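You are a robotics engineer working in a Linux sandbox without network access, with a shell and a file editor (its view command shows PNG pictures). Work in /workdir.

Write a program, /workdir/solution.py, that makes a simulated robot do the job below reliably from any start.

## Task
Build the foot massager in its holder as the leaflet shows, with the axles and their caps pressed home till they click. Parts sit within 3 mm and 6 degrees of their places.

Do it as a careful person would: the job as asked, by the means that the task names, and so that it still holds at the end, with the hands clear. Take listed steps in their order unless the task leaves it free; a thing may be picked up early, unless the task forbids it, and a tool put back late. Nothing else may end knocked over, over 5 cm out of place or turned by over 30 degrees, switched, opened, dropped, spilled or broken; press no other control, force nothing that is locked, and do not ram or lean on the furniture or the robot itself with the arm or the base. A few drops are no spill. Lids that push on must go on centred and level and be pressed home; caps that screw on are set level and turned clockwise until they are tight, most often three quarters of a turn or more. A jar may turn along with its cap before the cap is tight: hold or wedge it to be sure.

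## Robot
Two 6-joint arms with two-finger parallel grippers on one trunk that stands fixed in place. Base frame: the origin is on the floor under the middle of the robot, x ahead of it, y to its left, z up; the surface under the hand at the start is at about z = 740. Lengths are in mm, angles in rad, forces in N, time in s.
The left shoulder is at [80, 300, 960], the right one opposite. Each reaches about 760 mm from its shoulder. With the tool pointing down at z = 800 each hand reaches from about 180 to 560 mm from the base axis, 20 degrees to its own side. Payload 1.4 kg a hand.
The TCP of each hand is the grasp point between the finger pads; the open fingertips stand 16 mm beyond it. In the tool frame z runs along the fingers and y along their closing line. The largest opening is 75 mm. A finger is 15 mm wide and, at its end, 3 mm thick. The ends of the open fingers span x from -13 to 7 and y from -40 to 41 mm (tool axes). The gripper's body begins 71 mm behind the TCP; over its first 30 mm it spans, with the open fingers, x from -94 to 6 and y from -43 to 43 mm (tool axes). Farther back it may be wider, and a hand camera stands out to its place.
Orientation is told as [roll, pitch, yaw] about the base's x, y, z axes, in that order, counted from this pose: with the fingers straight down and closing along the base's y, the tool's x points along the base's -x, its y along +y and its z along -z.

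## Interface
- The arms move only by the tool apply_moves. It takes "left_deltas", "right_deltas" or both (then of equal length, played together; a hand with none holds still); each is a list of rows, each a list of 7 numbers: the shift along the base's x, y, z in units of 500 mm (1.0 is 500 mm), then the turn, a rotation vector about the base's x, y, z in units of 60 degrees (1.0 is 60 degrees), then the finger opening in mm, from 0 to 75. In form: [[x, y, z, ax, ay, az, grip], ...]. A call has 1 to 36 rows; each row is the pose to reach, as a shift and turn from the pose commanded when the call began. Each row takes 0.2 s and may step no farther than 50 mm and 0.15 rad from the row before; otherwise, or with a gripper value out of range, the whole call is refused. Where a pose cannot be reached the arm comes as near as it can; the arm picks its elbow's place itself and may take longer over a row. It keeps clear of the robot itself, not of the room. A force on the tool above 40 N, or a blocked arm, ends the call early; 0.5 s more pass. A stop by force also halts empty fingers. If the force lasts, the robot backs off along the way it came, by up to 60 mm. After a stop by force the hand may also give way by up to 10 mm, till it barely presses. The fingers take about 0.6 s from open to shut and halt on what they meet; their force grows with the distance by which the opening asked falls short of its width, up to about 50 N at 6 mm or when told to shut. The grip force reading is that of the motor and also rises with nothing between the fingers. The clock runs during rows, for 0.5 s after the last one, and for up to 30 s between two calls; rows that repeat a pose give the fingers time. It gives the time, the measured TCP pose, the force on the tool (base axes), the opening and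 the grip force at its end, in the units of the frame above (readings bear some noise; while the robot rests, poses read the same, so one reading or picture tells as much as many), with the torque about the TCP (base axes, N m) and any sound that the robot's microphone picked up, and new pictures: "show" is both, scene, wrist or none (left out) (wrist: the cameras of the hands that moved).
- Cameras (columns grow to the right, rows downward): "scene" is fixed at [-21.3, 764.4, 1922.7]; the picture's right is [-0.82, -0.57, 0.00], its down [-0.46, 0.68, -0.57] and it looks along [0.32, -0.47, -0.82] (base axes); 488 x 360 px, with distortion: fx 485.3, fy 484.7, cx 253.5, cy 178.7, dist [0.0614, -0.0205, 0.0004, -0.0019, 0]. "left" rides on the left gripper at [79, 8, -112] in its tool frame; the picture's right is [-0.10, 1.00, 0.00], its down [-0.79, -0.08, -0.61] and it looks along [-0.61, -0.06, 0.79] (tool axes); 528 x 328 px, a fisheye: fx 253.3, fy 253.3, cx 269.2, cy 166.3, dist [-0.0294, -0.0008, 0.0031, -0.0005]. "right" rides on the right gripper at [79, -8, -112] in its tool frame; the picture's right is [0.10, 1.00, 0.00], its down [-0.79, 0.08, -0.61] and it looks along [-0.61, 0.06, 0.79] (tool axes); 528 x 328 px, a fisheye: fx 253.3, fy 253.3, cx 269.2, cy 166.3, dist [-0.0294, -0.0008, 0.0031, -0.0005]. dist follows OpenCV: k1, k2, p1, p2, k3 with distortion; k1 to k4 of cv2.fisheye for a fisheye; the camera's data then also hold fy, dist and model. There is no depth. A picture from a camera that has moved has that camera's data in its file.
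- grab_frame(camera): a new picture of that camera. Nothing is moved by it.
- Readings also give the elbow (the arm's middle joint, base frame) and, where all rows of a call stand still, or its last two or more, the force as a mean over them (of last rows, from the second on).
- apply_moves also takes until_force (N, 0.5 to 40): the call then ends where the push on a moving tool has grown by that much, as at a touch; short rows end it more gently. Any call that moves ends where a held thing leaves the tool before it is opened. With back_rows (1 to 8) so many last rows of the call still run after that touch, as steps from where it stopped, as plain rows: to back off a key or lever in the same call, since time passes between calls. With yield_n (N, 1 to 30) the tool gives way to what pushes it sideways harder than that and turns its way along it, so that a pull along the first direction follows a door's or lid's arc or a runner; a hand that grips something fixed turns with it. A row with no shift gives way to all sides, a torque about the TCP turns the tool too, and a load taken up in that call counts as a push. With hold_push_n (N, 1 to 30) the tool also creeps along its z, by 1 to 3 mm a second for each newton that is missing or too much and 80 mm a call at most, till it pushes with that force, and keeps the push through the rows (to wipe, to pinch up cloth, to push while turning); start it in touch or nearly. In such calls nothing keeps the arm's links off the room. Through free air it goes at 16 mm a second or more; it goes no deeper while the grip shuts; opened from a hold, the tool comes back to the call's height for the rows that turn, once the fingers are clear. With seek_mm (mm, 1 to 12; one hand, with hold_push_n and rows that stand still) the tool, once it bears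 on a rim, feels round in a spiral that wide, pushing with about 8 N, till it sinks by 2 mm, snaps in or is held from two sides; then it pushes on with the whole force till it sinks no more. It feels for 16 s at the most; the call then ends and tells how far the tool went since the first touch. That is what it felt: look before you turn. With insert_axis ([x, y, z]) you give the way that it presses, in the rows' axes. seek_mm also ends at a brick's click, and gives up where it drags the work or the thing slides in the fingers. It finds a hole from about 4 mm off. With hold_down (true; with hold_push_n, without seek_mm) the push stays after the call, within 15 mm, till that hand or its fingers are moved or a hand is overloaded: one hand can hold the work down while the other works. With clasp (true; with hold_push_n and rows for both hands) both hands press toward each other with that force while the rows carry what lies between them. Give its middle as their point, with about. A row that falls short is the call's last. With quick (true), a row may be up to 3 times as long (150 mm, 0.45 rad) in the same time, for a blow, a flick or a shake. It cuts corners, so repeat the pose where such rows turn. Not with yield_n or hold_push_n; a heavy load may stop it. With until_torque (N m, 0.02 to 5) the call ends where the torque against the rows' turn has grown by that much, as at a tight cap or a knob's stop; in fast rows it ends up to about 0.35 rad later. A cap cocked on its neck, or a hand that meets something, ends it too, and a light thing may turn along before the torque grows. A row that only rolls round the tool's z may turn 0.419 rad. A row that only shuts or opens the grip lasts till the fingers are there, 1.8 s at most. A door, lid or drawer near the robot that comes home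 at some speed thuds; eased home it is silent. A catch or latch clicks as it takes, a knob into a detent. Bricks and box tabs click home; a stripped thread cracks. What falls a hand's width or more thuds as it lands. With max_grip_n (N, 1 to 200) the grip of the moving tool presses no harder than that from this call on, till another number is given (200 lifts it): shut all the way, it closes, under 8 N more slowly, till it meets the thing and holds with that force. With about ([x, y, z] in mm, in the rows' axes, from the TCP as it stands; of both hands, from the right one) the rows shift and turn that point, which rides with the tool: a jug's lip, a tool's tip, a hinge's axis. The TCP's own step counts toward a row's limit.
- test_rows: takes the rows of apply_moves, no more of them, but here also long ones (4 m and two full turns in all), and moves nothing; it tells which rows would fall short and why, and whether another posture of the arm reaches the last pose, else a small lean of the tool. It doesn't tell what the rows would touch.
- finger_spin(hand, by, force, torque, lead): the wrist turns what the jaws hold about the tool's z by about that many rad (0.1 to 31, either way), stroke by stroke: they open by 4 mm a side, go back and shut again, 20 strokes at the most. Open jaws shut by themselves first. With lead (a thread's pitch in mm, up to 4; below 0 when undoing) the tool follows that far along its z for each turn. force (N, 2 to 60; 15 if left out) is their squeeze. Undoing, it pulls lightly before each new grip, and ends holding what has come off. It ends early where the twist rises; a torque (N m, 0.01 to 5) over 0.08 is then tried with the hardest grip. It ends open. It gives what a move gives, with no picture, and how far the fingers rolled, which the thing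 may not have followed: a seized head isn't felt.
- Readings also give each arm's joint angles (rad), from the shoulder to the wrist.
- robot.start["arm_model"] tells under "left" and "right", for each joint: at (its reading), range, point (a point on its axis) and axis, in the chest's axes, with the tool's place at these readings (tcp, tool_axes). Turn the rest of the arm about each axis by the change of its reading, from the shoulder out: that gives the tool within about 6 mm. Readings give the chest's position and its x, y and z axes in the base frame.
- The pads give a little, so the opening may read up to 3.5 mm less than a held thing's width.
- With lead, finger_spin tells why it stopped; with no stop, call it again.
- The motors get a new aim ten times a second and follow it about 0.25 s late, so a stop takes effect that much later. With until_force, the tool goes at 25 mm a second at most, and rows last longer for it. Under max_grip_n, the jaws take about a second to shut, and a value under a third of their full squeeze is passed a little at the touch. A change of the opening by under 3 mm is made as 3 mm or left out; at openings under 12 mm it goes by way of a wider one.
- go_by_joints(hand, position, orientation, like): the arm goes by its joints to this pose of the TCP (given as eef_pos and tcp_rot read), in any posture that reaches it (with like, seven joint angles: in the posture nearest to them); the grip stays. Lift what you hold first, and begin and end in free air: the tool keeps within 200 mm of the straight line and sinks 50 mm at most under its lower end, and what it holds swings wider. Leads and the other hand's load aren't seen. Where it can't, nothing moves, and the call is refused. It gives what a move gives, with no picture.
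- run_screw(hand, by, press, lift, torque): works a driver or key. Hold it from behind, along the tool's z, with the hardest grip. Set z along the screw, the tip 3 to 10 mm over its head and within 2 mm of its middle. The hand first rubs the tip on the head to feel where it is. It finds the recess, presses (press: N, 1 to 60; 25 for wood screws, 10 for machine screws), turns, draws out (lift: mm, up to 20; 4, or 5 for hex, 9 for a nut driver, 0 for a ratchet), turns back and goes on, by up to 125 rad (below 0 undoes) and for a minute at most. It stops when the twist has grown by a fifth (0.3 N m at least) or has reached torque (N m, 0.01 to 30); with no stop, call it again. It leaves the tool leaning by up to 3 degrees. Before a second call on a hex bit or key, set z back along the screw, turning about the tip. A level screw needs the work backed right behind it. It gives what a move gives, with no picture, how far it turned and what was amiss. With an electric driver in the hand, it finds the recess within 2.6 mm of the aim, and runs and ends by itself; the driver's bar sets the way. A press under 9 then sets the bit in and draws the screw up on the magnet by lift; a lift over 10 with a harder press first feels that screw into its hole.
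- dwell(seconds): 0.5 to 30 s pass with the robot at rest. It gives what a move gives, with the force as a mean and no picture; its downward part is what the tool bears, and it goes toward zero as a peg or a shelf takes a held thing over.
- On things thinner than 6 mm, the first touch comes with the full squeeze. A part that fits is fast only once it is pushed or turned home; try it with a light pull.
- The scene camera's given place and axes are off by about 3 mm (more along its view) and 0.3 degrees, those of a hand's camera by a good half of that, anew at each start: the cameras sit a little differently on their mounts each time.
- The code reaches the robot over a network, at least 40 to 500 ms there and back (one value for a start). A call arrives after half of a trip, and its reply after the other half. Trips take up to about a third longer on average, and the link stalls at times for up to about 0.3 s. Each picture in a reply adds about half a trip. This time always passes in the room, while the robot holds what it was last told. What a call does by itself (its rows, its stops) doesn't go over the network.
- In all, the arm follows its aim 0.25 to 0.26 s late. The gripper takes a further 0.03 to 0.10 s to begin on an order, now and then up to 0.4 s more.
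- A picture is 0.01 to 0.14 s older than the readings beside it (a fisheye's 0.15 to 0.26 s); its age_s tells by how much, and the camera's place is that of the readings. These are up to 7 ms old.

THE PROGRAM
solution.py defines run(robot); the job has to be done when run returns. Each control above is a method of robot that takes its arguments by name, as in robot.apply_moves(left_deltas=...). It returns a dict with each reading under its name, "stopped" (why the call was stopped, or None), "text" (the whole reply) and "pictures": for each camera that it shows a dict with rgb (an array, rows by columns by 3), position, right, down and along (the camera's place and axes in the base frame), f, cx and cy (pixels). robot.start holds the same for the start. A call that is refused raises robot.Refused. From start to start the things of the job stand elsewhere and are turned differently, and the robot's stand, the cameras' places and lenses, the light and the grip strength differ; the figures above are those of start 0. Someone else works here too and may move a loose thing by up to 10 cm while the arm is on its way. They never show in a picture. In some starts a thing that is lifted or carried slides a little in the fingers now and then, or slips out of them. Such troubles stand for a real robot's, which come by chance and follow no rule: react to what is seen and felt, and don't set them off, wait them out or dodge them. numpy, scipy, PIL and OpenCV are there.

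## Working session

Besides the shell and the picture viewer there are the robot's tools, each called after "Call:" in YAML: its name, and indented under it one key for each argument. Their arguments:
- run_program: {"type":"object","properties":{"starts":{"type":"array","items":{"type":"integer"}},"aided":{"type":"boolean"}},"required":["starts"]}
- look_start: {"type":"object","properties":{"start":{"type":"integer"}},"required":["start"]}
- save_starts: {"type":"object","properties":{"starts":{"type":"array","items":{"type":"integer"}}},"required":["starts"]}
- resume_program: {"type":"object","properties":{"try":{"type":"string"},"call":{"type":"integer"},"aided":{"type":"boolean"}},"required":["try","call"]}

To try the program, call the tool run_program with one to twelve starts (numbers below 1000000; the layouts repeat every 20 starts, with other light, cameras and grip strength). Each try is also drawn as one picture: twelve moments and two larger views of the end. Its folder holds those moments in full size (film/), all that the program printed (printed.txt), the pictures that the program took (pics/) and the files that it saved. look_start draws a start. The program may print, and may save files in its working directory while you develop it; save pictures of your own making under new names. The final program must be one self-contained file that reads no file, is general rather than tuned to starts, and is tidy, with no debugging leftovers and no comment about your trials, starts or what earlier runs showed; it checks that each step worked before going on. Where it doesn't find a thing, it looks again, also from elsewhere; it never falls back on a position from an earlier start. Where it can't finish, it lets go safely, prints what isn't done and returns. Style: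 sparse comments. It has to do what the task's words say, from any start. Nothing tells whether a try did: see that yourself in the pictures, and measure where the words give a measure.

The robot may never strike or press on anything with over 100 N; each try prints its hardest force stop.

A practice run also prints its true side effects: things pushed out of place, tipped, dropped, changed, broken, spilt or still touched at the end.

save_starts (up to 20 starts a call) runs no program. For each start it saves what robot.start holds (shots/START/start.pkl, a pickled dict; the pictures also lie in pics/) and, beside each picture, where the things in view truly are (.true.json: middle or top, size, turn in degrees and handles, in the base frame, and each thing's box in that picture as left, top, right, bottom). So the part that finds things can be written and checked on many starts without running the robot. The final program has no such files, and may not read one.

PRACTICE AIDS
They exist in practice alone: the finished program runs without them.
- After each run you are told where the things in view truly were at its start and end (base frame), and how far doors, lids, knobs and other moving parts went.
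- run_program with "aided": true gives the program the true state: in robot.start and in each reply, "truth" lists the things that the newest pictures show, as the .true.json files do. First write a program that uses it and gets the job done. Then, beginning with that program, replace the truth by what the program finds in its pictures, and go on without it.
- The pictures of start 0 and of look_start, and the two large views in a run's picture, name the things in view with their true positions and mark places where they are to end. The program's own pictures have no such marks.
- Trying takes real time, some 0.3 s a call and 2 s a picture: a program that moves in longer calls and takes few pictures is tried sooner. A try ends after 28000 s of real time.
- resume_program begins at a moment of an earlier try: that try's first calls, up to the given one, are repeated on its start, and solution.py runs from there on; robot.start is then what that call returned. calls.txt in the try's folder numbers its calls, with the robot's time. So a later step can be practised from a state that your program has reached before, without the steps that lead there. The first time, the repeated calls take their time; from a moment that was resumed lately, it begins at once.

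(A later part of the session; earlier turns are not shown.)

```bash
cd /workdir && cat src/10_* src/20_* src/30_*
```

```text
"""Builds the foot massager: axles, rollers, rail, rollers, end board and caps, as the leaflet shows."""
import contextlib
import functools
import itertools

import cv2
import numpy as np
from scipy.spatial.distance import cdist
from scipy.spatial.transform import Rotation

TABLE = 740.0
UP = np.array([0.0, 0.0, 1.0])
DOWN = np.diag([-1.0, 1.0, -1.0])


class Trouble(Exception):
    """A step did not work."""


class Blocked(Trouble):
    """An arm finds no free way."""


def norm(v):
    return np.linalg.norm(v, axis=-1)


def unit(v):
    return v / (norm(v)[..., None] + 1e-12)


def turn(axis, angle):
    c, s = np.cos(angle), np.sin(angle)
    rot = np.zeros(np.shape(angle) + (3, 3))
    i, j = (axis + 1) % 3, (axis + 2) % 3
    rot[..., axis, axis] = 1
    rot[..., i, i] = rot[..., j, j] = c
    rot[..., j, i], rot[..., i, j] = s, -s
    return rot


def spin(vector):
    return Rotation.from_rotvec(vector).as_matrix()


def pose(place, rot=np.eye(3)):
    place = np.asarray(place, float)
    out = np.zeros(np.broadcast_shapes(place.shape[:-1], rot.shape[:-2]) + (4, 4))
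    out[..., :3, :3], out[..., :3, 3], out[..., 3, 3] = rot, place, 1
    return out


def inverse(frame):
    return np.linalg.inv(frame)


def carry(frame, points):
    return np.asarray(points, float) @ np.swapaxes(frame[..., :3, :3], -1, -2) + (
        frame[..., None, :3, 3] if frame.ndim > 2 else frame[:3, 3])


def bump(frame, step):
    """The frame shifted by step[:3] and turned about its own origin by step[3:]."""
    step = np.asarray(step, float)
    return pose(frame[..., :3, 3] + step[..., :3], spin(step[..., 3:]) @ frame[..., :3, :3])


def shifted(frame, shift):
    return pose(frame[..., :3, 3] + shift, frame[..., :3, :3])


def gap(frame, other):
    """The step that bumps other onto frame."""
    rot = frame[..., :3, :3] @ np.swapaxes(other[..., :3, :3], -1, -2)
    return np.concatenate([frame[..., :3, 3] - other[..., :3, 3], Rotation.from_matrix(rot).as_rotvec()], -1)


def standing(x, y, yaw=0.0, z=TABLE):
    return pose(np.stack(np.broadcast_arrays(x, y, z), -1), turn(2, yaw))


def heading(frame):
    return np.arctan2(frame[..., 1, 0], frame[..., 0, 0])


def lean(frame):
    return np.degrees(np.arccos(np.clip(frame[..., 2, 2], -1, 1)))


def tool(yaw, tilt):
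    """Fingers leaning from straight down toward the heading yaw by tilt, their closing line level."""
    return turn(2, yaw) @ turn(1, -np.radians(tilt)) @ DOWN


def grid(*axes):
    return np.array(list(itertools.product(*axes)), float)


def lathe(profile, n=32):
    a = np.arange(n) * 2 * np.pi / n
    return np.vstack([np.c_[r * np.cos(a), r * np.sin(a), np.full(n, z)] for r, z in profile])


def slab(length, width, bottom, top, corner):
    a = np.concatenate([np.linspace(0.001, 1.57, 5) + k * np.pi / 2 for k in range(4)])
    way = np.c_[np.cos(a), np.sin(a)]
    rim = np.sign(way) * [length / 2 - corner, width / 2 - corner] + corner * way
    return np.vstack([np.c_[rim, np.full(len(rim), z)] for z in (bottom, top)])


# Each kind has its origin in the middle of its underside. A block is (half length, half width, corner, bottom, top).
PITCH, STAND_PITCH = 46.0, 48.0
BASE_TOP, AXLE_LENGTH, AXLE_DEPTH = 23.7, 224.0, 14.0
LEAFLET_SLOPE = pose([0, 0, 0], turn(1, -np.radians(61)))


class Kind:
    def __init__(self, name, family, hulls, block, holes=(), colour="wood"):
        self.name, self.family, self.hulls, self.block, self.colour = name, family, hulls, block, colour
        self.holes = [lathe([(radius, z)]) + [x, 0, 0] for x, z, radius in holes]
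        self.height = block[4]


def three_holes(z, radius):
    return [(k * PITCH, z, radius) for k in (-1, 0, 1)]


RIBBED = Kind("ribbed roller", "roller", [lathe([(15.5, 0.6), (18.9, 3.8), (18.9, 38.0), (15.5, 41.6)])],
              (19, 19, 19, 0, 42), [(0, 40.5, 5.5)])
KNOBBED = Kind("knobbed roller", "roller", [lathe([(15.3, 0.4), (18.0, 5.0), (18.0, 37.0), (15.3, 41.6)])],
               (19, 19, 19, 0, 42), [(0, 40.7, 5.5)])
END = Kind("end board", "board", [slab(150.3, 50.2, 0, 17.8, 8)], (75, 25, 8, 0, 18), three_holes(17.7, 5.3))
RAIL = Kind("middle rail", "board", [slab(150.3, 50.2, 0, 13.8, 8)], (75, 25, 8, 0, 14), three_holes(13.8, 5.2))
CAP = Kind("cap", "cap", [lathe([(10.5, 0), (10.9, 0.6), (10.9, 10), (10.3, 12.3), (8.8, 14), (5, 15.8)])],
           (11, 11, 11, 0, 16), colour="red")
AXLE = Kind("axle", "axle", [lathe([(3.3, 0), (5, 2), (5, AXLE_LENGTH - 2), (3.3, AXLE_LENGTH)])],
            (5, 5, 5, 0, AXLE_LENGTH))
HOLDER = Kind("holder", "holder", [slab(209.1, 94.8, 0, 5.6, 0.5), slab(150, 50, 6, BASE_TOP, 8)],
              (105, 48, 1, 0, 24), three_holes(BASE_TOP, 5.1))
STAND = Kind("axle stand", "stand", [slab(149.5, 79.8, 0, 39.7, 2)], (75, 40, 1, 0, 40))
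LEAFLET = Kind("leaflet", "leaflet", [grid((1, 298.5), (-211, 211), (0,))], (300, 213, 1, -60, 2), colour="white")
STOCK, SURPLUS = {"holder": 1, "stand": 1, "board": 2, "roller": 12, "cap": 3, "axle": 3}, 3
ANY_WAY = standing(0, 0, np.radians(np.arange(0, 180, 5)), 0)
UPRIGHT = [(HOLDER, standing(0, 0, np.radians([86, 90, 94]), 0)), (STAND, ANY_WAY), (END, ANY_WAY),
           (RIBBED, ANY_WAY[:1]), (CAP, ANY_WAY[:1])]
FITTINGS = (HOLDER, STAND)
SHADES = {"roller": (KNOBBED, RIBBED), "board": (RAIL, END)}

# The robot's shelf, trunk and shoulders.
FIXTURES = [(pose([40, 0, 800]), (124, 444, 1, 0, 58)), (pose([0, 0, 800]), (45, 45, 45, 0, 900)),
            (pose([60, 300, 800]), (62, 62, 62, 0, 215)), (pose([60, -300, 800]), (62, 62, 62, 0, 215))]


def shelved(eye, rays):
    """Whether the rays from eye meet the robot's shelf."""
    ends = [(corner - eye) / (rays + 1e-9) for corner in ([-84, -444, 800], [166, 444, 860])]
    return np.minimum(*ends).max(-1).clip(0) < np.maximum(*ends).min(-1)


def hand_hulls(opening):
    """Fingers and gripper body in the tool frame."""
    hulls = [grid((-94, 8), (-46, 46), (-101, -66))]
    for side in (-1, 1):
        tip, waist, root = (grid((x, 7), (side * opening / 2, side * (opening / 2 + thick)), depths)
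                            for x, thick, depths in ((-9, 3, (16,)), (-25, 8, (-12,)), (-92, 30, (-56, -68))))
        hulls += [np.vstack([tip, waist]), np.vstack([waist, root])]
    return hulls


@functools.lru_cache(None)
def hand_balls(opening, sign):
    """Spheres (x, y, z, radius) that cover the hand in the tool frame."""
    balls = []
    for z, far, radius in ((13.5, -9, 2.5), (9, -11, 2.5), (4, -14, 3), (-2, -18, 3.5), (-9, -23, 4.5), (-18, -33, 6),
                           (-29, -48, 8), (-42, -66, 11), (-56, -90, 14)):
        for x in np.linspace(far + radius, 7 - radius, int((7 - far) / radius / 1.5)):
            balls += [(x, side * (opening / 2 + radius), z, radius) for side in (-1, 1)]
    balls += [(x, y, -80, 15) for x in np.linspace(-81, -7, 6) for y in np.linspace(-32, 32, 5)]
    balls += [(-72, y, -105, 22) for y in (-20, 0, 20)] + [(-44, 0, z, 33) for z in (-105, -130, -155, -180)]
    balls += [(x, -8 * sign, -123, 8) for x in range(-5, 80, 12)] + [(87, -8 * sign, -122, 18)]
    return np.array(balls)


def kind_balls(kind):
    half, width, _, bottom, top = kind.block
    if kind.family == "board":
        points, radius = grid(np.linspace(-66, 66, 12), np.linspace(-16, 16, 4), (top / 2,)), 9
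    else:
        radius = min(width, top / 2)
        points = grid((0,), (0,), np.linspace(radius, top - radius, int(top / radius / 1.5)))
        if kind is CAP:
            points = lathe([(4, 7)], 6)
    return np.c_[points, np.full(len(points), radius)]


def block_distance(points, block):
    half, width, corner, bottom, top = block
    flat = np.abs(points[..., :2]) - [half - corner, width - corner]
    side = norm(np.maximum(flat, 0)) + np.minimum(flat.max(-1), 0) - corner
    over = np.abs(points[..., 2] - (top + bottom) / 2) - (top - bottom) / 2
    return np.hypot(np.maximum(side, 0), np.maximum(over, 0)) + np.minimum(np.maximum(side, over), 0)


def outline(hull, eye, spacing):
    """Points along the contour of a convex body seen from eye, and the outward directions there."""
    rays = hull - eye
    along = unit(rays.mean(0))
    u = unit(np.cross(along, [0.3, 0.5, 0.81]))
    flat = rays @ np.c_[u, np.cross(along, u)] / np.maximum(rays @ along, 1)[:, None]
    order = cv2.convexHull((flat * 1000).astype(np.float32), returnPoints=False)[:, 0]
    order = np.r_[order, order[0]]
    way = np.r_[0, np.cumsum(norm(np.diff(unit(rays[order]), axis=0)))]
    marks = np.linspace(0, way[-1], max(10, int(way[-1] / spacing)), endpoint=False)

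    def at(s):
        return np.stack([np.interp(s % way[-1], way, hull[order, k]) for k in range(3)], 1)

    points = at(marks)
    outward = unit(np.cross(at(marks + 0.003) - at(marks - 0.003), points - eye))
    return points, outward * np.sign(np.sum(outward * (points - hull.mean(0))))


class View:
    """One picture: its lens, its place on its mount and its pixels sorted by colour."""

    def __init__(self, picture, mount, offset):
        self.mount, self.offset, self.frame = mount, offset, None
        self.focal = np.array([picture["f"], picture.get("fy", picture["f"])])
        self.centre = np.array([picture["cx"], picture["cy"]])
        self.dist = np.r_[picture.get("dist", []), np.zeros(5)]
        self.fisheye = picture.get("model") == "fisheye"
        rgb = np.asarray(picture["rgb"], np.float32)
        self.shape = rgb.shape[:2]
        cloth = rgb[rgb[..., 2] > rgb[..., 0] + 4]
        cloth = np.median(cloth, 0) if len(cloth) > 2000 else np.array([76.0, 88.0, 101.0])
        balance = np.array([66.0, 86.0, 106.0]) / cloth
        self.rgb = rgb * np.clip(balance / balance[1], [0.78, 1, 1], [1, 1, 1.2]).astype(np.float32)
        self.light = self.rgb.mean(2)
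        self.warmth = self.rgb[..., 0] - self.rgb[..., 2]
        red, green, blue = cv2.split(cv2.GaussianBlur(self.rgb, (0, 0), 0.7))
        warm = (red - blue) / (red + blue + 12)
        rows, cols = np.indices(self.shape)
        self.valid = np.hypot(cols - self.centre[0], rows - self.centre[1]) < (262 if self.fisheye else 1e4)
        glare = rgb[..., 0] > 190
        self.blue = (warm < -0.09) & ~glare & self.valid
        self.wood = (warm > 0.11) & self.valid
        self.red = self.wood & (red - green > 0.25 * (red + green + 12))
        self.cloth = np.median(self.light[self.blue]) if self.blue.any() else cloth[1]
        self.white = ~self.blue & (warm < 0.15) & (green > 0.9 * cloth[1]) & self.valid

    @property
    def eye(self):
        return self.frame[:3, 3]

    def project(self, points):
        v = (points - self.eye) @ self.frame[:3, :3]
        k = self.dist
        if self.fisheye:
            r = np.hypot(v[..., 0], v[..., 1]) + 1e-9
            t = np.minimum(np.arctan2(r, v[..., 2]), 1.6)
            s = t * t
            flat = v[..., :2] * (t * (1 + s * (k[0] + s * (k[1] + s * (k[2] + s * k[3])))) / r)[..., None]
        else:
            x, y = np.moveaxis(np.clip(v[..., :2] / np.maximum(v[..., 2:], 1), -1.2, 1.2), -1, 0)
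            s = x * x + y * y
            g = 1 + s * (k[0] + s * (k[1] + s * k[4]))
            flat = np.stack([x * g + 2 * k[2] * x * y + k[3] * (s + 2 * x * x),
                             y * g + 2 * k[3] * x * y + k[2] * (s + 2 * y * y)], -1)
        return flat * self.focal + self.centre

    def rays(self, pixels):
        aim = np.array(pixels, float)
        for _ in range(4):
            flat = (aim - self.centre) / self.focal
            t = norm(flat)[..., None] + 1e-9
            rays = np.concatenate([flat * np.sin(t) / t, np.cos(t)] if self.fisheye else [flat, t / t], -1)
            rays = rays @ self.frame[:3, :3].T
            aim += pixels - self.project(self.eye + 100 * rays)
        return rays

    def on_plane(self, pixels, z):
        rays = self.rays(pixels)
        return self.eye + rays * (z - self.eye[2]) / np.minimum(rays[..., 2:], -1e-3)

    def shelf(self):
        coarse = np.stack(np.meshgrid(np.arange(3.5, self.shape[1], 8), np.arange(3.5, self.shape[0], 8)), -1)
        hidden = cv2.dilate(shelved(self.eye, self.rays(coarse)).astype(np.uint8), np.ones((2, 2)))
        return cv2.resize(hidden, self.shape[::-1], interpolation=cv2.INTER_NEAREST)

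    def pick(self, image, pixels, outside=0):
        col, row = np.moveaxis(np.rint(pixels).astype(int), -1, 0)
        within = (col >= 0) & (row >= 0) & (col < self.shape[1]) & (row < self.shape[0])
        return np.where(within, image[row * within, col * within], outside)

    @staticmethod
    def smooth(image, pixels):
        pixels = pixels.astype(np.float32)
        return cv2.remap(image, pixels[..., 0], pixels[..., 1], cv2.INTER_LINEAR, borderMode=cv2.BORDER_REPLICATE)

    def covers(self, hull):
        middle = hull.mean(0)
        size = norm(hull - middle).max() / norm(middle - self.eye) * self.focal[0] * 1.3
        if unit(middle - self.eye) @ self.frame[:3, 2] < 0.05:
            return False
        return bool(np.all(np.abs(self.project(middle) - self.centre) < self.centre + size + 20))

    def paint(self, image, hull, value, grow=0):
        rim = np.rint(self.project(outline(hull, self.eye, 0.012)[0]) * 8).astype(np.int32)
        cv2.fillPoly(image, [rim], value, shift=3)
        if grow:
            cv2.polylines(image, [rim], True, value, 2 * grow + 1, shift=3)

    def edges(self, pixels, normals, reach, look):
        """Along each normal, the offset of the best edge of that look, and whether there is one."""
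        steps = np.arange(-int(reach) - 3, int(reach) + 3.1, 0.5)
        line = pixels[:, None] + steps[None, :, None] * normals[:, None]
        across = np.c_[-normals[:, 1], normals[:, 0]][:, None]
        light, warmth = (sum(self.smooth(image, line + k * across) for k in (-0.8, 0, 0.8)) / 3
                         for image in (self.light, self.warmth))
        rise = light[:, 7:-3] - light[:, 3:-7]
        fall = warmth[:, 3:-7] - warmth[:, 7:-3]
        inner, outer, steps = line[:, :-10], line[:, 10:], steps[5:-5]
        if look == "hole":
            strength = rise
            fits = (rise > 0.2 * light[:, 10:]) & (self.pick(self.wood, outer) > 0)
        elif look == "white":
            strength = -rise
            fits = (self.pick(self.white, inner) > 0) & (self.pick(self.blue, outer) > 0)
        else:
            strength = np.hypot(np.maximum(fall, 0), 0.45 * rise)
            own = self.red if look == "red" else self.wood
            fits = (self.pick(own, inner) > 0) & (self.pick(own | ~self.valid, outer, 1) == 0)
        a, b, c = strength[:, :-2], strength[:, 1:-1], strength[:, 2:]
        worth = (fits[:, 1:-1] & (b >= a) & (b >= c) & (b > 6)) * b * np.exp(-0.5 * (steps[1:-1] / reach) ** 2)
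        best = np.arange(len(worth)), worth.argmax(1)
        fine = 0.25 * (a[best] - c[best]) / np.minimum(a[best] - 2 * b[best] + c[best], -1e-6)
        return steps[1:-1][best[1]] + np.clip(fine, -0.3, 0.3), worth[best] > 0
```

```bash
cd /workdir && cat src/40_* src/50_*
```

```text
JOINT_LOW = np.array([-2.583, -1.536, 0.40, -1.536, 0.035, -2.059])
JOINT_HIGH = np.array([3.019, 2.059, 3.054, 1.536, 3.107, 2.059])
JOINT_STIFFNESS = np.array([80.0, 80.0, 80.0, 10.0, 10.0, 10.0])
UPPER_ARM, FOREARM, WRIST, HAND = 264.0, np.array([245.0, 0, 60]), 74.0, np.array([44.0, 0, 166.3])

# What the motors do not tell: joint zeros, tool place and turn, base place and tilt, sag, and play.
FAULT_MEAN = np.r_[np.zeros(17), 0, 0, 0.010, 0.015, -0.003, -0.001, -0.001, -0.0035, -0.0035, -0.0035]
FAULT_SPREAD = np.r_[np.full(6, 0.035), np.full(3, 3.0), np.full(3, 0.015), np.full(3, 6.0), 0.015, 0.02,
                     0.002, 0.004, 0.015, 0.015, np.full(6, 0.002)]


class Linkage:
    """The kinematics of one arm, for any number of postures at once."""

    def __init__(self, sign):
        self.sign = sign
        self.base = np.array([60.0, -300.0 * sign, 960.0])
        self.faults = FAULT_MEAN.copy()

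    def chain(self, q):
        """The tool pose that the motors read, a point on each joint's axis, and the axes."""
        q, s = np.moveaxis(q, -1, 0), self.sign
        waist = turn(2, s * q[0])
        upper = waist @ turn(1, q[1])
        fore = upper @ turn(1, q[2] - np.pi / 2)
        wrist = fore @ turn(1, q[3] - np.pi / 2)
        hand = wrist @ turn(0, -s * (q[4] - np.pi / 2))
        rot = hand @ turn(2, -s * q[5]) @ DOWN
        links = [0 * waist[..., 0], 20 * waist[..., 0], UPPER_ARM * upper[..., 2], fore @ FOREARM,
                 -WRIST * wrist[..., 2], 0 * waist[..., 0]]
        points = self.base + np.cumsum(np.stack(links, -2), -2)
        axes = [s * waist[..., 2]] + [waist[..., 1]] * 3 + [-s * wrist[..., 0], -s * hand[..., 2]]
        return pose(points[..., 5, :] + rot @ HAND, rot), points, np.stack(axes, -2)

    def forward(self, q):
        return self.chain(q)[0]

    def jacobian(self, q):
        frame, points, axes = self.chain(q)
        return np.vstack([np.cross(axes, frame[:3, 3] - points).T, axes.T])

    def pushing(self, q, force):
        """What to ask of the soft joints so that the tool, held up at q, bears straight down with this force."""
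        frame, points, axes = self.chain(q)
        return q - force * np.cross(axes, frame[..., None, :3, 3] - points)[..., 2] / 1000 / JOINT_STIFFNESS

    def backward(self, frame):
        rot = frame[..., :3, :3]
        w = frame[..., :3, 3] - rot @ HAND - self.base
        waist = np.arctan2(w[..., 1], w[..., 0])
        m = turn(2, -waist) @ rot @ DOWN
        pitch = np.arctan2(m[..., 0, 2], m[..., 2, 2])
        out, high = norm(w[..., :2]) - 20 + WRIST * np.sin(pitch), w[..., 2] + WRIST * np.cos(pitch)
        fore = norm(FOREARM)
        bend = np.arccos(np.clip((out ** 2 + high ** 2 - UPPER_ARM ** 2 - fore ** 2) / (2 * UPPER_ARM * fore), -1, 1))
        shoulder = np.arctan2(out, high) - np.arctan2(fore * np.sin(bend), UPPER_ARM + fore * np.cos(bend))
        elbow = bend + np.arctan2(FOREARM[2], FOREARM[0])
        return np.stack([self.sign * waist, shoulder, elbow, pitch + np.pi - shoulder - elbow,
                         np.pi / 2 + self.sign * np.arcsin(np.clip(m[..., 1, 2], -1, 1)),
                         -self.sign * np.arctan2(m[..., 1, 0], m[..., 1, 1])], -1)

    def weight(self, q):
        """The torque of the arm's own weight about each joint."""
        frame, points, axes = self.chain(q)
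        masses = ((1.3, points[..., 1:3, :].mean(-2), 2), (1.0, points[..., 2:4, :].mean(-2), 3),
                  (0.45, points[..., 3, :], 3), (0.4, points[..., 4, :], 4),
                  (0.75, points[..., 4, :] + 70 * frame[..., :3, 2], 6))
        return sum((np.cross(at[..., None, :] - points, -9.81e-3 * mass * UP) * axes).sum(-1) * (np.arange(6) < joints)
                   for mass, at, joints in masses)

    def truly(self, q, play=0.0, faults=None):
        """Where the tool truly is at these readings; play tells the way that each joint last went."""
        f = self.faults if faults is None else faults
        sag = np.zeros(f.shape[:-1] + (6,))
        sag[..., 1:5] = f[..., 17:21]
        frame = self.forward(q + f[..., :6] + sag * self.weight(q) + f[..., 21:] * play)
        footing = pose(self.base + f[..., 12:15], turn(0, f[..., 15]) @ turn(1, f[..., 16])) @ pose(-self.base)
        return footing @ frame @ pose(f[..., 6:9], spin(f[..., 9:12]))

    def posture(self, frame, play=0.0):
        """The readings at which the tool truly has this pose."""
        q = aim = self.backward(frame)
        for _ in range(4):
            q = q + aim - self.backward(self.truly(q, play))
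        return q

    @staticmethod
    def leeway(q):
        return np.minimum(q - JOINT_LOW, JOINT_HIGH - q).min(-1)


def lever(arm):
    """Carries a step (shift, turn) of a body over to a point of it that lies arm away."""
    out = np.eye(6)
    out[:3, 3:] = np.cross(arm, np.eye(3))
    return out


def search(score, covariance, first=3000):
    """The step with the best score, by rounds of ever narrower draws."""
    draw = np.random.default_rng(1)
    root = np.linalg.cholesky(covariance + 1e-12 * np.eye(len(covariance)))
    steps = np.zeros((1, len(root)))
    for count, scale in ((first, 1.2), (600, 0.35), (400, 0.18), (300, 0.09), (200, 0.05)):
        tries = steps[draw.integers(len(steps), size=count)] + scale * draw.normal(size=(count, len(root)))
        steps = np.vstack([steps, tries])
        worth = score(steps @ root.T) - 0.004 * norm(steps) ** 2
        steps = steps[np.argsort(-worth)[:12]]
    return root @ steps[0], worth.max()


class Thing:
    """A rigid body whose pose is kept relative to its parent: the room, another thing or a hand."""

    def __init__(self, kind, local, parent=None):
        self.kind, self.local, self.parent = kind, local, parent
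        self.index, self.shade, self.support, self.clash = None, 0.0, 0.0, 0.0
        self.seen, self.shown, self.strikes = 0, 0, 0

    @property
    def frame(self):
        return self.parent.frame @ self.local if self.parent else self.local

    @property
    def place(self):
        return self.frame[:3, 3]

    def hulls(self):
        frame = self.frame
        return [carry(frame, hull) for hull in self.kind.hulls]

    def nudge(self, step):
        self.local = bump(self.local, step)

    def slope(self, size):
        rows = np.eye(size)[self.index]
        if self.parent:
            base = self.parent.frame
            rows = np.kron(np.eye(2), base[:3, :3]) @ rows + lever(self.place - base[:3, 3]) @ self.parent.slope(size)
        return rows


class Map:
    """The things, the scene camera and the faults of the arms, estimated together from outlines in pictures."""

    def __init__(self):
        self.bodies, self.things, self.arms, self.doubt = [], [], [], np.zeros((0, 0))
        self.racked, self.stand_heading = [-1, 0, 1], 0.0

    def add(self, body, spread):
        body.index = len(self.doubt) + np.arange(len(spread))
        self.doubt = np.pad(self.doubt, (0, len(spread)))
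        self.loosen(body, spread)
        self.bodies.append(body)
        if getattr(body, "kind", None):
            self.things.append(body)
        return body

    def remove(self, thing):
        children = [other for other in self.things if other.parent is thing]
        if thing.kind is STAND:
            self.racked = [round(axle.local[0, 3] / STAND_PITCH) for axle in children]
            self.stand_heading = heading(thing.frame)
        for child in children:
            self.remove(child)
        keep = np.setdiff1d(np.arange(len(self.doubt)), thing.index)
        self.doubt = self.doubt[np.ix_(keep, keep)]
        self.bodies.remove(thing)
        self.things.remove(thing)
        for body in self.bodies:
            body.index = np.searchsorted(keep, body.index)

    def loosen(self, body, spread):
        self.doubt[body.index, body.index] += np.square(spread)

    def fade(self, index, share):
        self.doubt[index] *= share
        self.doubt[:, index] *= share

    def put(self, thing, parent, local, spread):
        thing.parent, thing.local = parent, local
        self.fade(thing.index, 0)
        self.loosen(thing, spread)

    def hand_over(self, thing, parent):
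        size, frame = len(self.doubt), thing.frame
        before = thing.slope(size)
        thing.parent, thing.local = parent, inverse(parent.frame) @ frame if parent else frame
        after = thing.slope(size)
        own = after[:, thing.index].copy()
        after[:, thing.index] = 0
        change = np.eye(size)
        change[thing.index] = own.T @ (before - after)
        self.doubt = change @ self.doubt @ change.T

    def of(self, family):
        return [thing for thing in self.things if thing.kind.family == family]

    def relative(self, body, other):
        """How the pose of body as seen from other depends on the estimate."""
        size = len(self.doubt)
        return body.slope(size) - lever(body.frame[:3, 3] - other.frame[:3, 3]) @ other.slope(size)

    def nudge(self, step):
        for body in self.bodies:
            body.nudge(step[body.index])

    def stage(self, view):
        """Draws what the view should show: how many bodies cover each pixel, and where the robot hides them."""
        view.frame = view.mount.frame @ view.offset
        view.things = [thing for thing in self.things if view.covers(thing.hulls()[0])]
        view.crowd, view.robot = np.zeros(view.shape, np.uint8), view.shelf()
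        for thing in view.things:
            for hull in thing.hulls() if thing.kind is not LEAFLET else ():
                layer = np.zeros(view.shape, np.uint8)
                view.paint(layer, hull, 1)
                view.crowd += layer
        for arm in self.arms:
            for hull in arm.hulls(arm is view.mount):
                if view.covers(hull):
                    view.paint(view.robot, hull, 1, grow=2)

    def contour(self, view, thing):
        """Points of the thing's outline and holes that are open to view, with their outward directions."""
        frame, held = thing.frame, thing.parent is view.mount
        parts = [(hull, thing.kind.colour) for hull in thing.hulls()]
        if unit(view.eye - thing.place) @ frame[:3, 2] > 0.35:
            parts += [(carry(frame, hole), "hole") for hole in thing.kind.holes]
        for hull, look in parts:
            points, outward = outline(hull, view.eye, (1.5 if look == "hole" else 3.0) / view.focal[0])
            pixels = view.project(points)
            normals = unit(view.project(points + 0.1 * outward) - pixels)
            inner, outer = pixels - 2 * normals, pixels + 2.5 * normals
            clear = view.pick(view.valid, inner) & view.pick(view.valid, outer) > 0
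            clear &= held | (view.pick(view.robot, pixels) == 0)
            if look == "hole":
                clear &= held | (view.pick(view.crowd, pixels) <= len(thing.kind.hulls))
                clear &= np.ptp(pixels, axis=0).max() > 6
            else:
                clear &= (view.pick(view.crowd, outer) == 0) & (view.pick(view.crowd, inner) <= 1)
            if clear.sum() > 3:
                yield look, points[clear], outward[clear], pixels[clear], normals[clear]

    def vagueness(self, mount):
        """How the pose of a camera's mount beside the holder depends on the estimate, and its covariance."""
        holders = self.of("holder")
        rows = self.relative(mount, holders[0]) if holders else mount.slope(len(self.doubt))
        return rows, rows @ self.doubt @ rows.T

    def register(self, view):
        """A first, rough turn and shift of a camera whose pose is too vague for outlines to be traced."""
        things = [thing for thing in view.things if thing.parent not in self.arms and thing.kind not in (LEAFLET, AXLE)]
        rows, vague = self.vagueness(view.mount)
        if not things or np.trace(vague[3:, 3:]) < 0.015 ** 2:
            return None
        inner, outer = [], []
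        for thing in things:
            points, outward = outline(thing.hulls()[0], view.eye, 0.04)
            margin = min(0.02 * norm(thing.place - view.eye), thing.kind.block[1] / 2)
            inner.append(points - margin * outward)
            outer.append(points + margin * outward)
        inner, outer = np.vstack(inner), np.vstack(outer)
        image = cv2.GaussianBlur(view.wood.astype(np.float32) - view.blue, (0, 0), 2.5)
        mount = view.mount.frame

        def score(steps):
            back = mount @ inverse(bump(mount, steps))
            within, beside = (view.pick(image, view.project(carry(back, points))) for points in (inner, outer))
            return (np.minimum(within, 0) + np.maximum(within, 0) * np.maximum(-beside, 0) * 2).mean(1)

        step, _ = search(score, vague)
        return rows, step

    def trace(self, view, thing, doubt, slack):
        """The offsets of the thing's edges in the view from where they are expected, and their slopes."""
        rows = self.relative(thing, view.mount)
        vague = rows @ doubt @ rows.T
        slopes, offsets, count = [], [], 0
        for look, points, outward, pixels, normals in self.contour(view, thing):
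            pull = np.stack([((view.project(points + 0.1 * way) - pixels) * normals).sum(1) * 10
                             for way in np.eye(3)], 1)
            slope = np.c_[pull, np.cross(points - thing.place, pull)]
            reach = min(2.5 * np.sqrt(np.einsum("ni,ij,nj->n", slope, vague, slope).mean()) + slack, 14)
            offset, found = view.edges(pixels, normals, reach if thing.seen else min(reach, slack + 2), look)
            slopes.append(np.c_[slope, np.eye(2)[int(look == "hole")] + 0 * pixels][found])
            offsets.append(offset[found])
            count += len(found)
        return (rows, np.vstack(slopes), np.concatenate(offsets), count) if count else None

    def fit(self, views, only=None):
        size = len(self.doubt)
        prior, doubt, total = self.doubt, self.doubt, np.zeros(size)
        for view in views:
            self.stage(view)
            rough = self.register(view) if view.mount in self.arms and not only else None
            if rough:
                rows, step = rough
                gain = doubt @ rows.T @ inverse(rows @ doubt @ rows.T + np.diag([4, 4, 4, 1e-4, 1e-4, 1e-4]) / 100)
                self.nudge(gain @ step)
                total = total + gain @ step
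                doubt = doubt - 0.9 * gain @ rows @ doubt
        for slack in (3.0, 3.0, 2.2, 1.8):
            traces = []
            for view in views:
                self.stage(view)
                traces += [(view, thing, self.trace(view, thing, doubt, slack))
                           for thing in view.things if not only or thing in only]
            traces = [(view, thing, *found) for view, thing, found in traces if found]
            step = np.zeros(size)
            for scale in (2 * slack, slack, slack / 2, slack / 3):
                info, pull = np.zeros((size, size)), np.zeros(size)
                for view, thing, rows, slope, offset, _ in traces:
                    if len(offset) < 4:
                        continue
                    weight = 4 / (1 + ((offset - slope[:, :6] @ (rows @ step)) / scale) ** 2) ** 2
                    a, b = slope.T * weight @ slope, slope.T * weight @ offset
                    pixel = norm(thing.place - view.eye) / view.focal[0]
                    shift = np.hypot(0.12, 0.2 * pixel)
                    flaws = np.r_[np.full(3, shift), np.full(3, shift / max(thing.kind.block)), 0.4, 0.5]
                    share = np.eye(8) - a @ inverse(a + np.diag(flaws ** -2.0))
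                    used = np.flatnonzero(rows.any(0))
                    info[np.ix_(used, used)] += rows[:, used].T @ (share @ a)[:6, :6] @ rows[:, used]
                    pull += rows.T @ (share @ b)[:6]
                doubt = np.linalg.solve(np.eye(size) + prior @ info, prior)
                step = doubt @ (pull + info @ total) - total
            self.nudge(step)
            total += step
        self.doubt = (doubt + doubt.T) / 2
        for thing in only or self.things:
            thing.support, thing.clash, thing.shown = 0.0, 0.0, 0
        for view, thing, rows, slope, offset, count in traces:
            close = np.sum(np.abs(offset - slope[:, :6] @ (rows @ step)) < 1.3)
            thing.support, thing.shown = max(thing.support, close / max(count, 12)), max(thing.shown, count)
        for view in views:
            self.stage(view)
            for thing in view.things:
                if not only or thing in only:
                    self.judge(view, thing)

    @staticmethod
    def bare(view, thing, margin):
        """The share of the thing's outline, taken margin pixels inside, at which the view shows the table cloth."""
        hull = thing.hulls()[0]
        if not view.covers(hull):
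            return None
        points, outward = outline(hull, view.eye, 3.0 / view.focal[0])
        pixel = norm(thing.place - view.eye) / view.focal[0]
        inner = view.project(points - min(margin * pixel, thing.kind.block[1]) * outward)
        clear = view.pick(view.valid, inner) > 0
        if thing.parent is not view.mount:
            clear &= view.pick(view.robot, inner) == 0
        return view.pick(view.blue, inner[clear]).mean() if clear.sum() >= max(6, 0.3 * len(clear)) else None

    def judge(self, view, thing):
        """Notes how far the picture gainsays the thing, and whether it is of light or dark wood."""
        bare = self.bare(view, thing, 2.5)
        if bare is None:
            return
        thing.clash = max(thing.clash, bare)
        thing.seen += thing.support > 0.4
        if thing.kind.family in SHADES and not thing.parent and bare < 0.15 and unit(view.eye - thing.place)[2] > 0.6:
            points, outward = outline(thing.hulls()[0], view.eye, 2.0 / view.focal[0])
            top = thing.hulls()[0].mean(0)
            top[2] = 2 * top[2] - TABLE
            face = top + (points - top) * [0.55, 0.55, 0]
            inner, outer = view.project(face), view.project(points + 12 * outward)
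            clear = (view.pick(view.blue | ~view.valid, inner, 1) == 0) & (view.pick(view.robot, inner) == 0)
            own = inner[clear & (view.pick(view.crowd, inner) == 1)]
            cloth = view.pick(view.light, outer)[view.pick(view.blue, outer) > 0]
            if len(own) > 5 and len(cloth) > 5:
                red, green, blue = (np.percentile(view.pick(plane, own), 60) for plane in cv2.split(view.rgb))
                hue = (green - blue) / max(red - blue, 5)
                light = np.log(((red + green + blue) / 3 + 1) ** 2 / np.percentile(cloth, 70) / view.cloth)
                thing.shade += np.clip((hue - 0.52) / 0.1 + (light - 0.15) / 0.8, -1.5, 1.5)
                thing.kind = SHADES[thing.kind.family][int(thing.shade > 0)]

    @staticmethod
    def fringe(view, thing):
        """The share of the thing's outline that borders on wood which nothing accounts for."""
        points, outward = outline(thing.hulls()[0], view.eye, 2.0 / view.focal[0])
        outer = view.project(points + 3.5 * norm(thing.place - view.eye) / view.focal[0] * outward)
        return np.mean(view.pick(view.wood & (cv2.dilate(view.crowd, np.ones((3, 3))) == 0) & (view.robot == 0), outer))

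    def detect(self, views, patterns):
        """Adds what lies on the table in one of the views, is not known yet and is gainsaid by none of them."""
        found, added = [], {}
        for view in views:
            self.stage(view)
            found += [(worth, kind, frame, view) for worth, kind, frame in self.sightings(view, patterns)]
        for worth, kind, frame, view in sorted(found, key=lambda entry: -entry[0]):
            if kind is STAND and np.cos(heading(frame) - self.stand_heading) < 0:
                frame = frame @ standing(0, 0, np.pi, 0)
            thing = Thing(kind, frame)
            middle = kind.hulls[0].mean(0)
            core = carry(frame, middle + (kind.hulls[0][::3] - middle) * [[[0.2]], [[0.5]], [[0.8]]]).reshape(-1, 3)
            if (len(self.of(kind.family)) >= STOCK[kind.family] + SURPLUS * (kind not in FITTINGS)
                    or np.mean(view.pick(view.crowd | view.robot * (kind is not HOLDER), view.project(core)) > 0) > 0.5
                    or any(block_distance(carry(inverse(other.frame), core), other.kind.block).min() < 0
                           for other in self.things if other.parent not in self.arms)
                    or any((self.bare(other, thing, 5) or 0) > 0.5 for other in views)):
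                continue
            added[self.add(thing, [60, 60, 0.15, 0.002, 0.002, 0.2])] = view
            for k in self.racked if kind is STAND else ():
                self.add(Thing(AXLE, pose([k * STAND_PITCH, 0, 8]), thing), [0.7, 0.7, 0.2, 0.015, 0.015, 0])
            for other in views:
                self.stage(other)
        if added:
            self.fit(views, [thing for thing in self.things if thing in added or thing.parent in added])
        for thing, view in added.items():
            if thing.support < 0.3 or self.fringe(view, thing) > 0.25:
                self.remove(thing)

    def sightings(self, view, patterns):
        known = cv2.dilate(view.crowd, np.ones((3, 3), np.uint8))
        for leaflet in self.of("leaflet"):
            view.paint(known, leaflet.hulls()[0], 1)
        for colour, own in (("wood", view.wood & ~view.red), ("red", view.red)):
            free = (cv2.dilate(own.astype(np.uint8), np.ones((3, 3), np.uint8)) > 0) & ~view.blue & (known == 0)
            count, labels = cv2.connectedComponents(cv2.morphologyEx(free.astype(np.uint8), cv2.MORPH_OPEN, np.ones((3, 3))))
            for label in range(1, count):
                pixels = np.argwhere(labels == label)[:, ::-1]
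                spots = view.on_plane(pixels, TABLE + 12)
                near = (spots[:, 0] > 140) & (spots[:, 0] < 760) & (np.abs(spots[:, 1]) < 760)
                near &= unit(view.eye - spots)[:, 2] > 0.45
                for kind, rests in patterns if near.sum() > 8 else ():
                    if kind.colour == colour:
                        yield from self.match(view, kind, rests, pixels[near], spots[near].mean(0), free)

    @staticmethod
    def match(view, kind, rests, pixels, spot, free):
        """Slides the outline of the kind, in each of its resting poses, over a patch of pixels."""
        middle = kind.hulls[0].mean(0)
        for rest in rests:
            centre = carry(rest, middle)
            frame = shifted(rest, np.r_[spot[:2] - centre[:2], TABLE])
            points, outward = outline(carry(frame, kind.hulls[0]), view.eye, 0.004)
            rim = view.project(points)
            area = cv2.contourArea(rim.astype(np.float32))
            if len(pixels) < 0.2 * area:
                return
            some = np.linspace(0, len(rim), 32, endpoint=False).astype(int)
            normals = unit(view.project(points + 0.1 * outward) - rim)[some]
            rim = rim[some] - view.project(carry(frame, middle))
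            margin = min(max(1.6, 0.08 * np.sqrt(area)), 0.2 * norm(rim).min() + 1)
            tries = pixels[(pixels % max(int(margin / 1.4), 1) == 0).all(1)]
            inner, outer, core = (tries[:, None] + ring for ring in (rim - margin * normals, rim + margin * normals, rim / 2))
            worth = (view.pick(free, inner) * (0.35 + 0.65 * view.pick(view.blue, outer)) - 0.3 * view.pick(free, outer)
                     - view.pick(view.blue, inner) - view.pick(view.blue, core)).mean(1)
            while len(worth) and worth.max() > 0.5:
                best = tries[worth.argmax()]
                at = view.on_plane(best, TABLE + centre[2])
                yield worth.max() + 0.5 * (kind.block[0] > 50), kind, shifted(rest, np.r_[at[:2] - centre[:2], TABLE])
                worth[norm(tries - best) < 0.6 * np.sqrt(area)] = 0

    def find_leaflet(self, view, holder):
        """Looks behind the holder for the white foot and sides of the leaflet on the cloth."""
        foot, side = np.linspace(-200, 200, 15), np.linspace(10, 90, 5)
        inner = carry(LEAFLET_SLOPE, np.vstack([grid((7,), foot, (0,)), grid(side, (-205, 205), (0,))]))
        outer = np.vstack([grid((-8,), foot, (0,)), carry(LEAFLET_SLOPE, grid(side, (-220, 220), (0,)))])
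        guess = np.array([holder.place[0] + 220, holder.place[1] + 60, 0])
        white, blue = (cv2.GaussianBlur(mask.astype(np.float32), (0, 0), 1.2) for mask in (view.white, view.blue))

        def score(steps):
            within, beside = (view.project(carry(standing(*(guess + steps).T), points)) for points in (inner, outer))
            return (view.pick(white, within) * (0.3 + 0.7 * view.pick(blue, beside)) - view.pick(blue, within)).mean(1)

        step, worth = search(score, np.diag([25.0, 70.0, 0.09]) ** 2, 8000)
        if worth > 0.55:
            self.add(Thing(LEAFLET, standing(*(guess + step)) @ LEAFLET_SLOPE), [6, 10, 0.5, 0.002, 0.01, 0.02])
```

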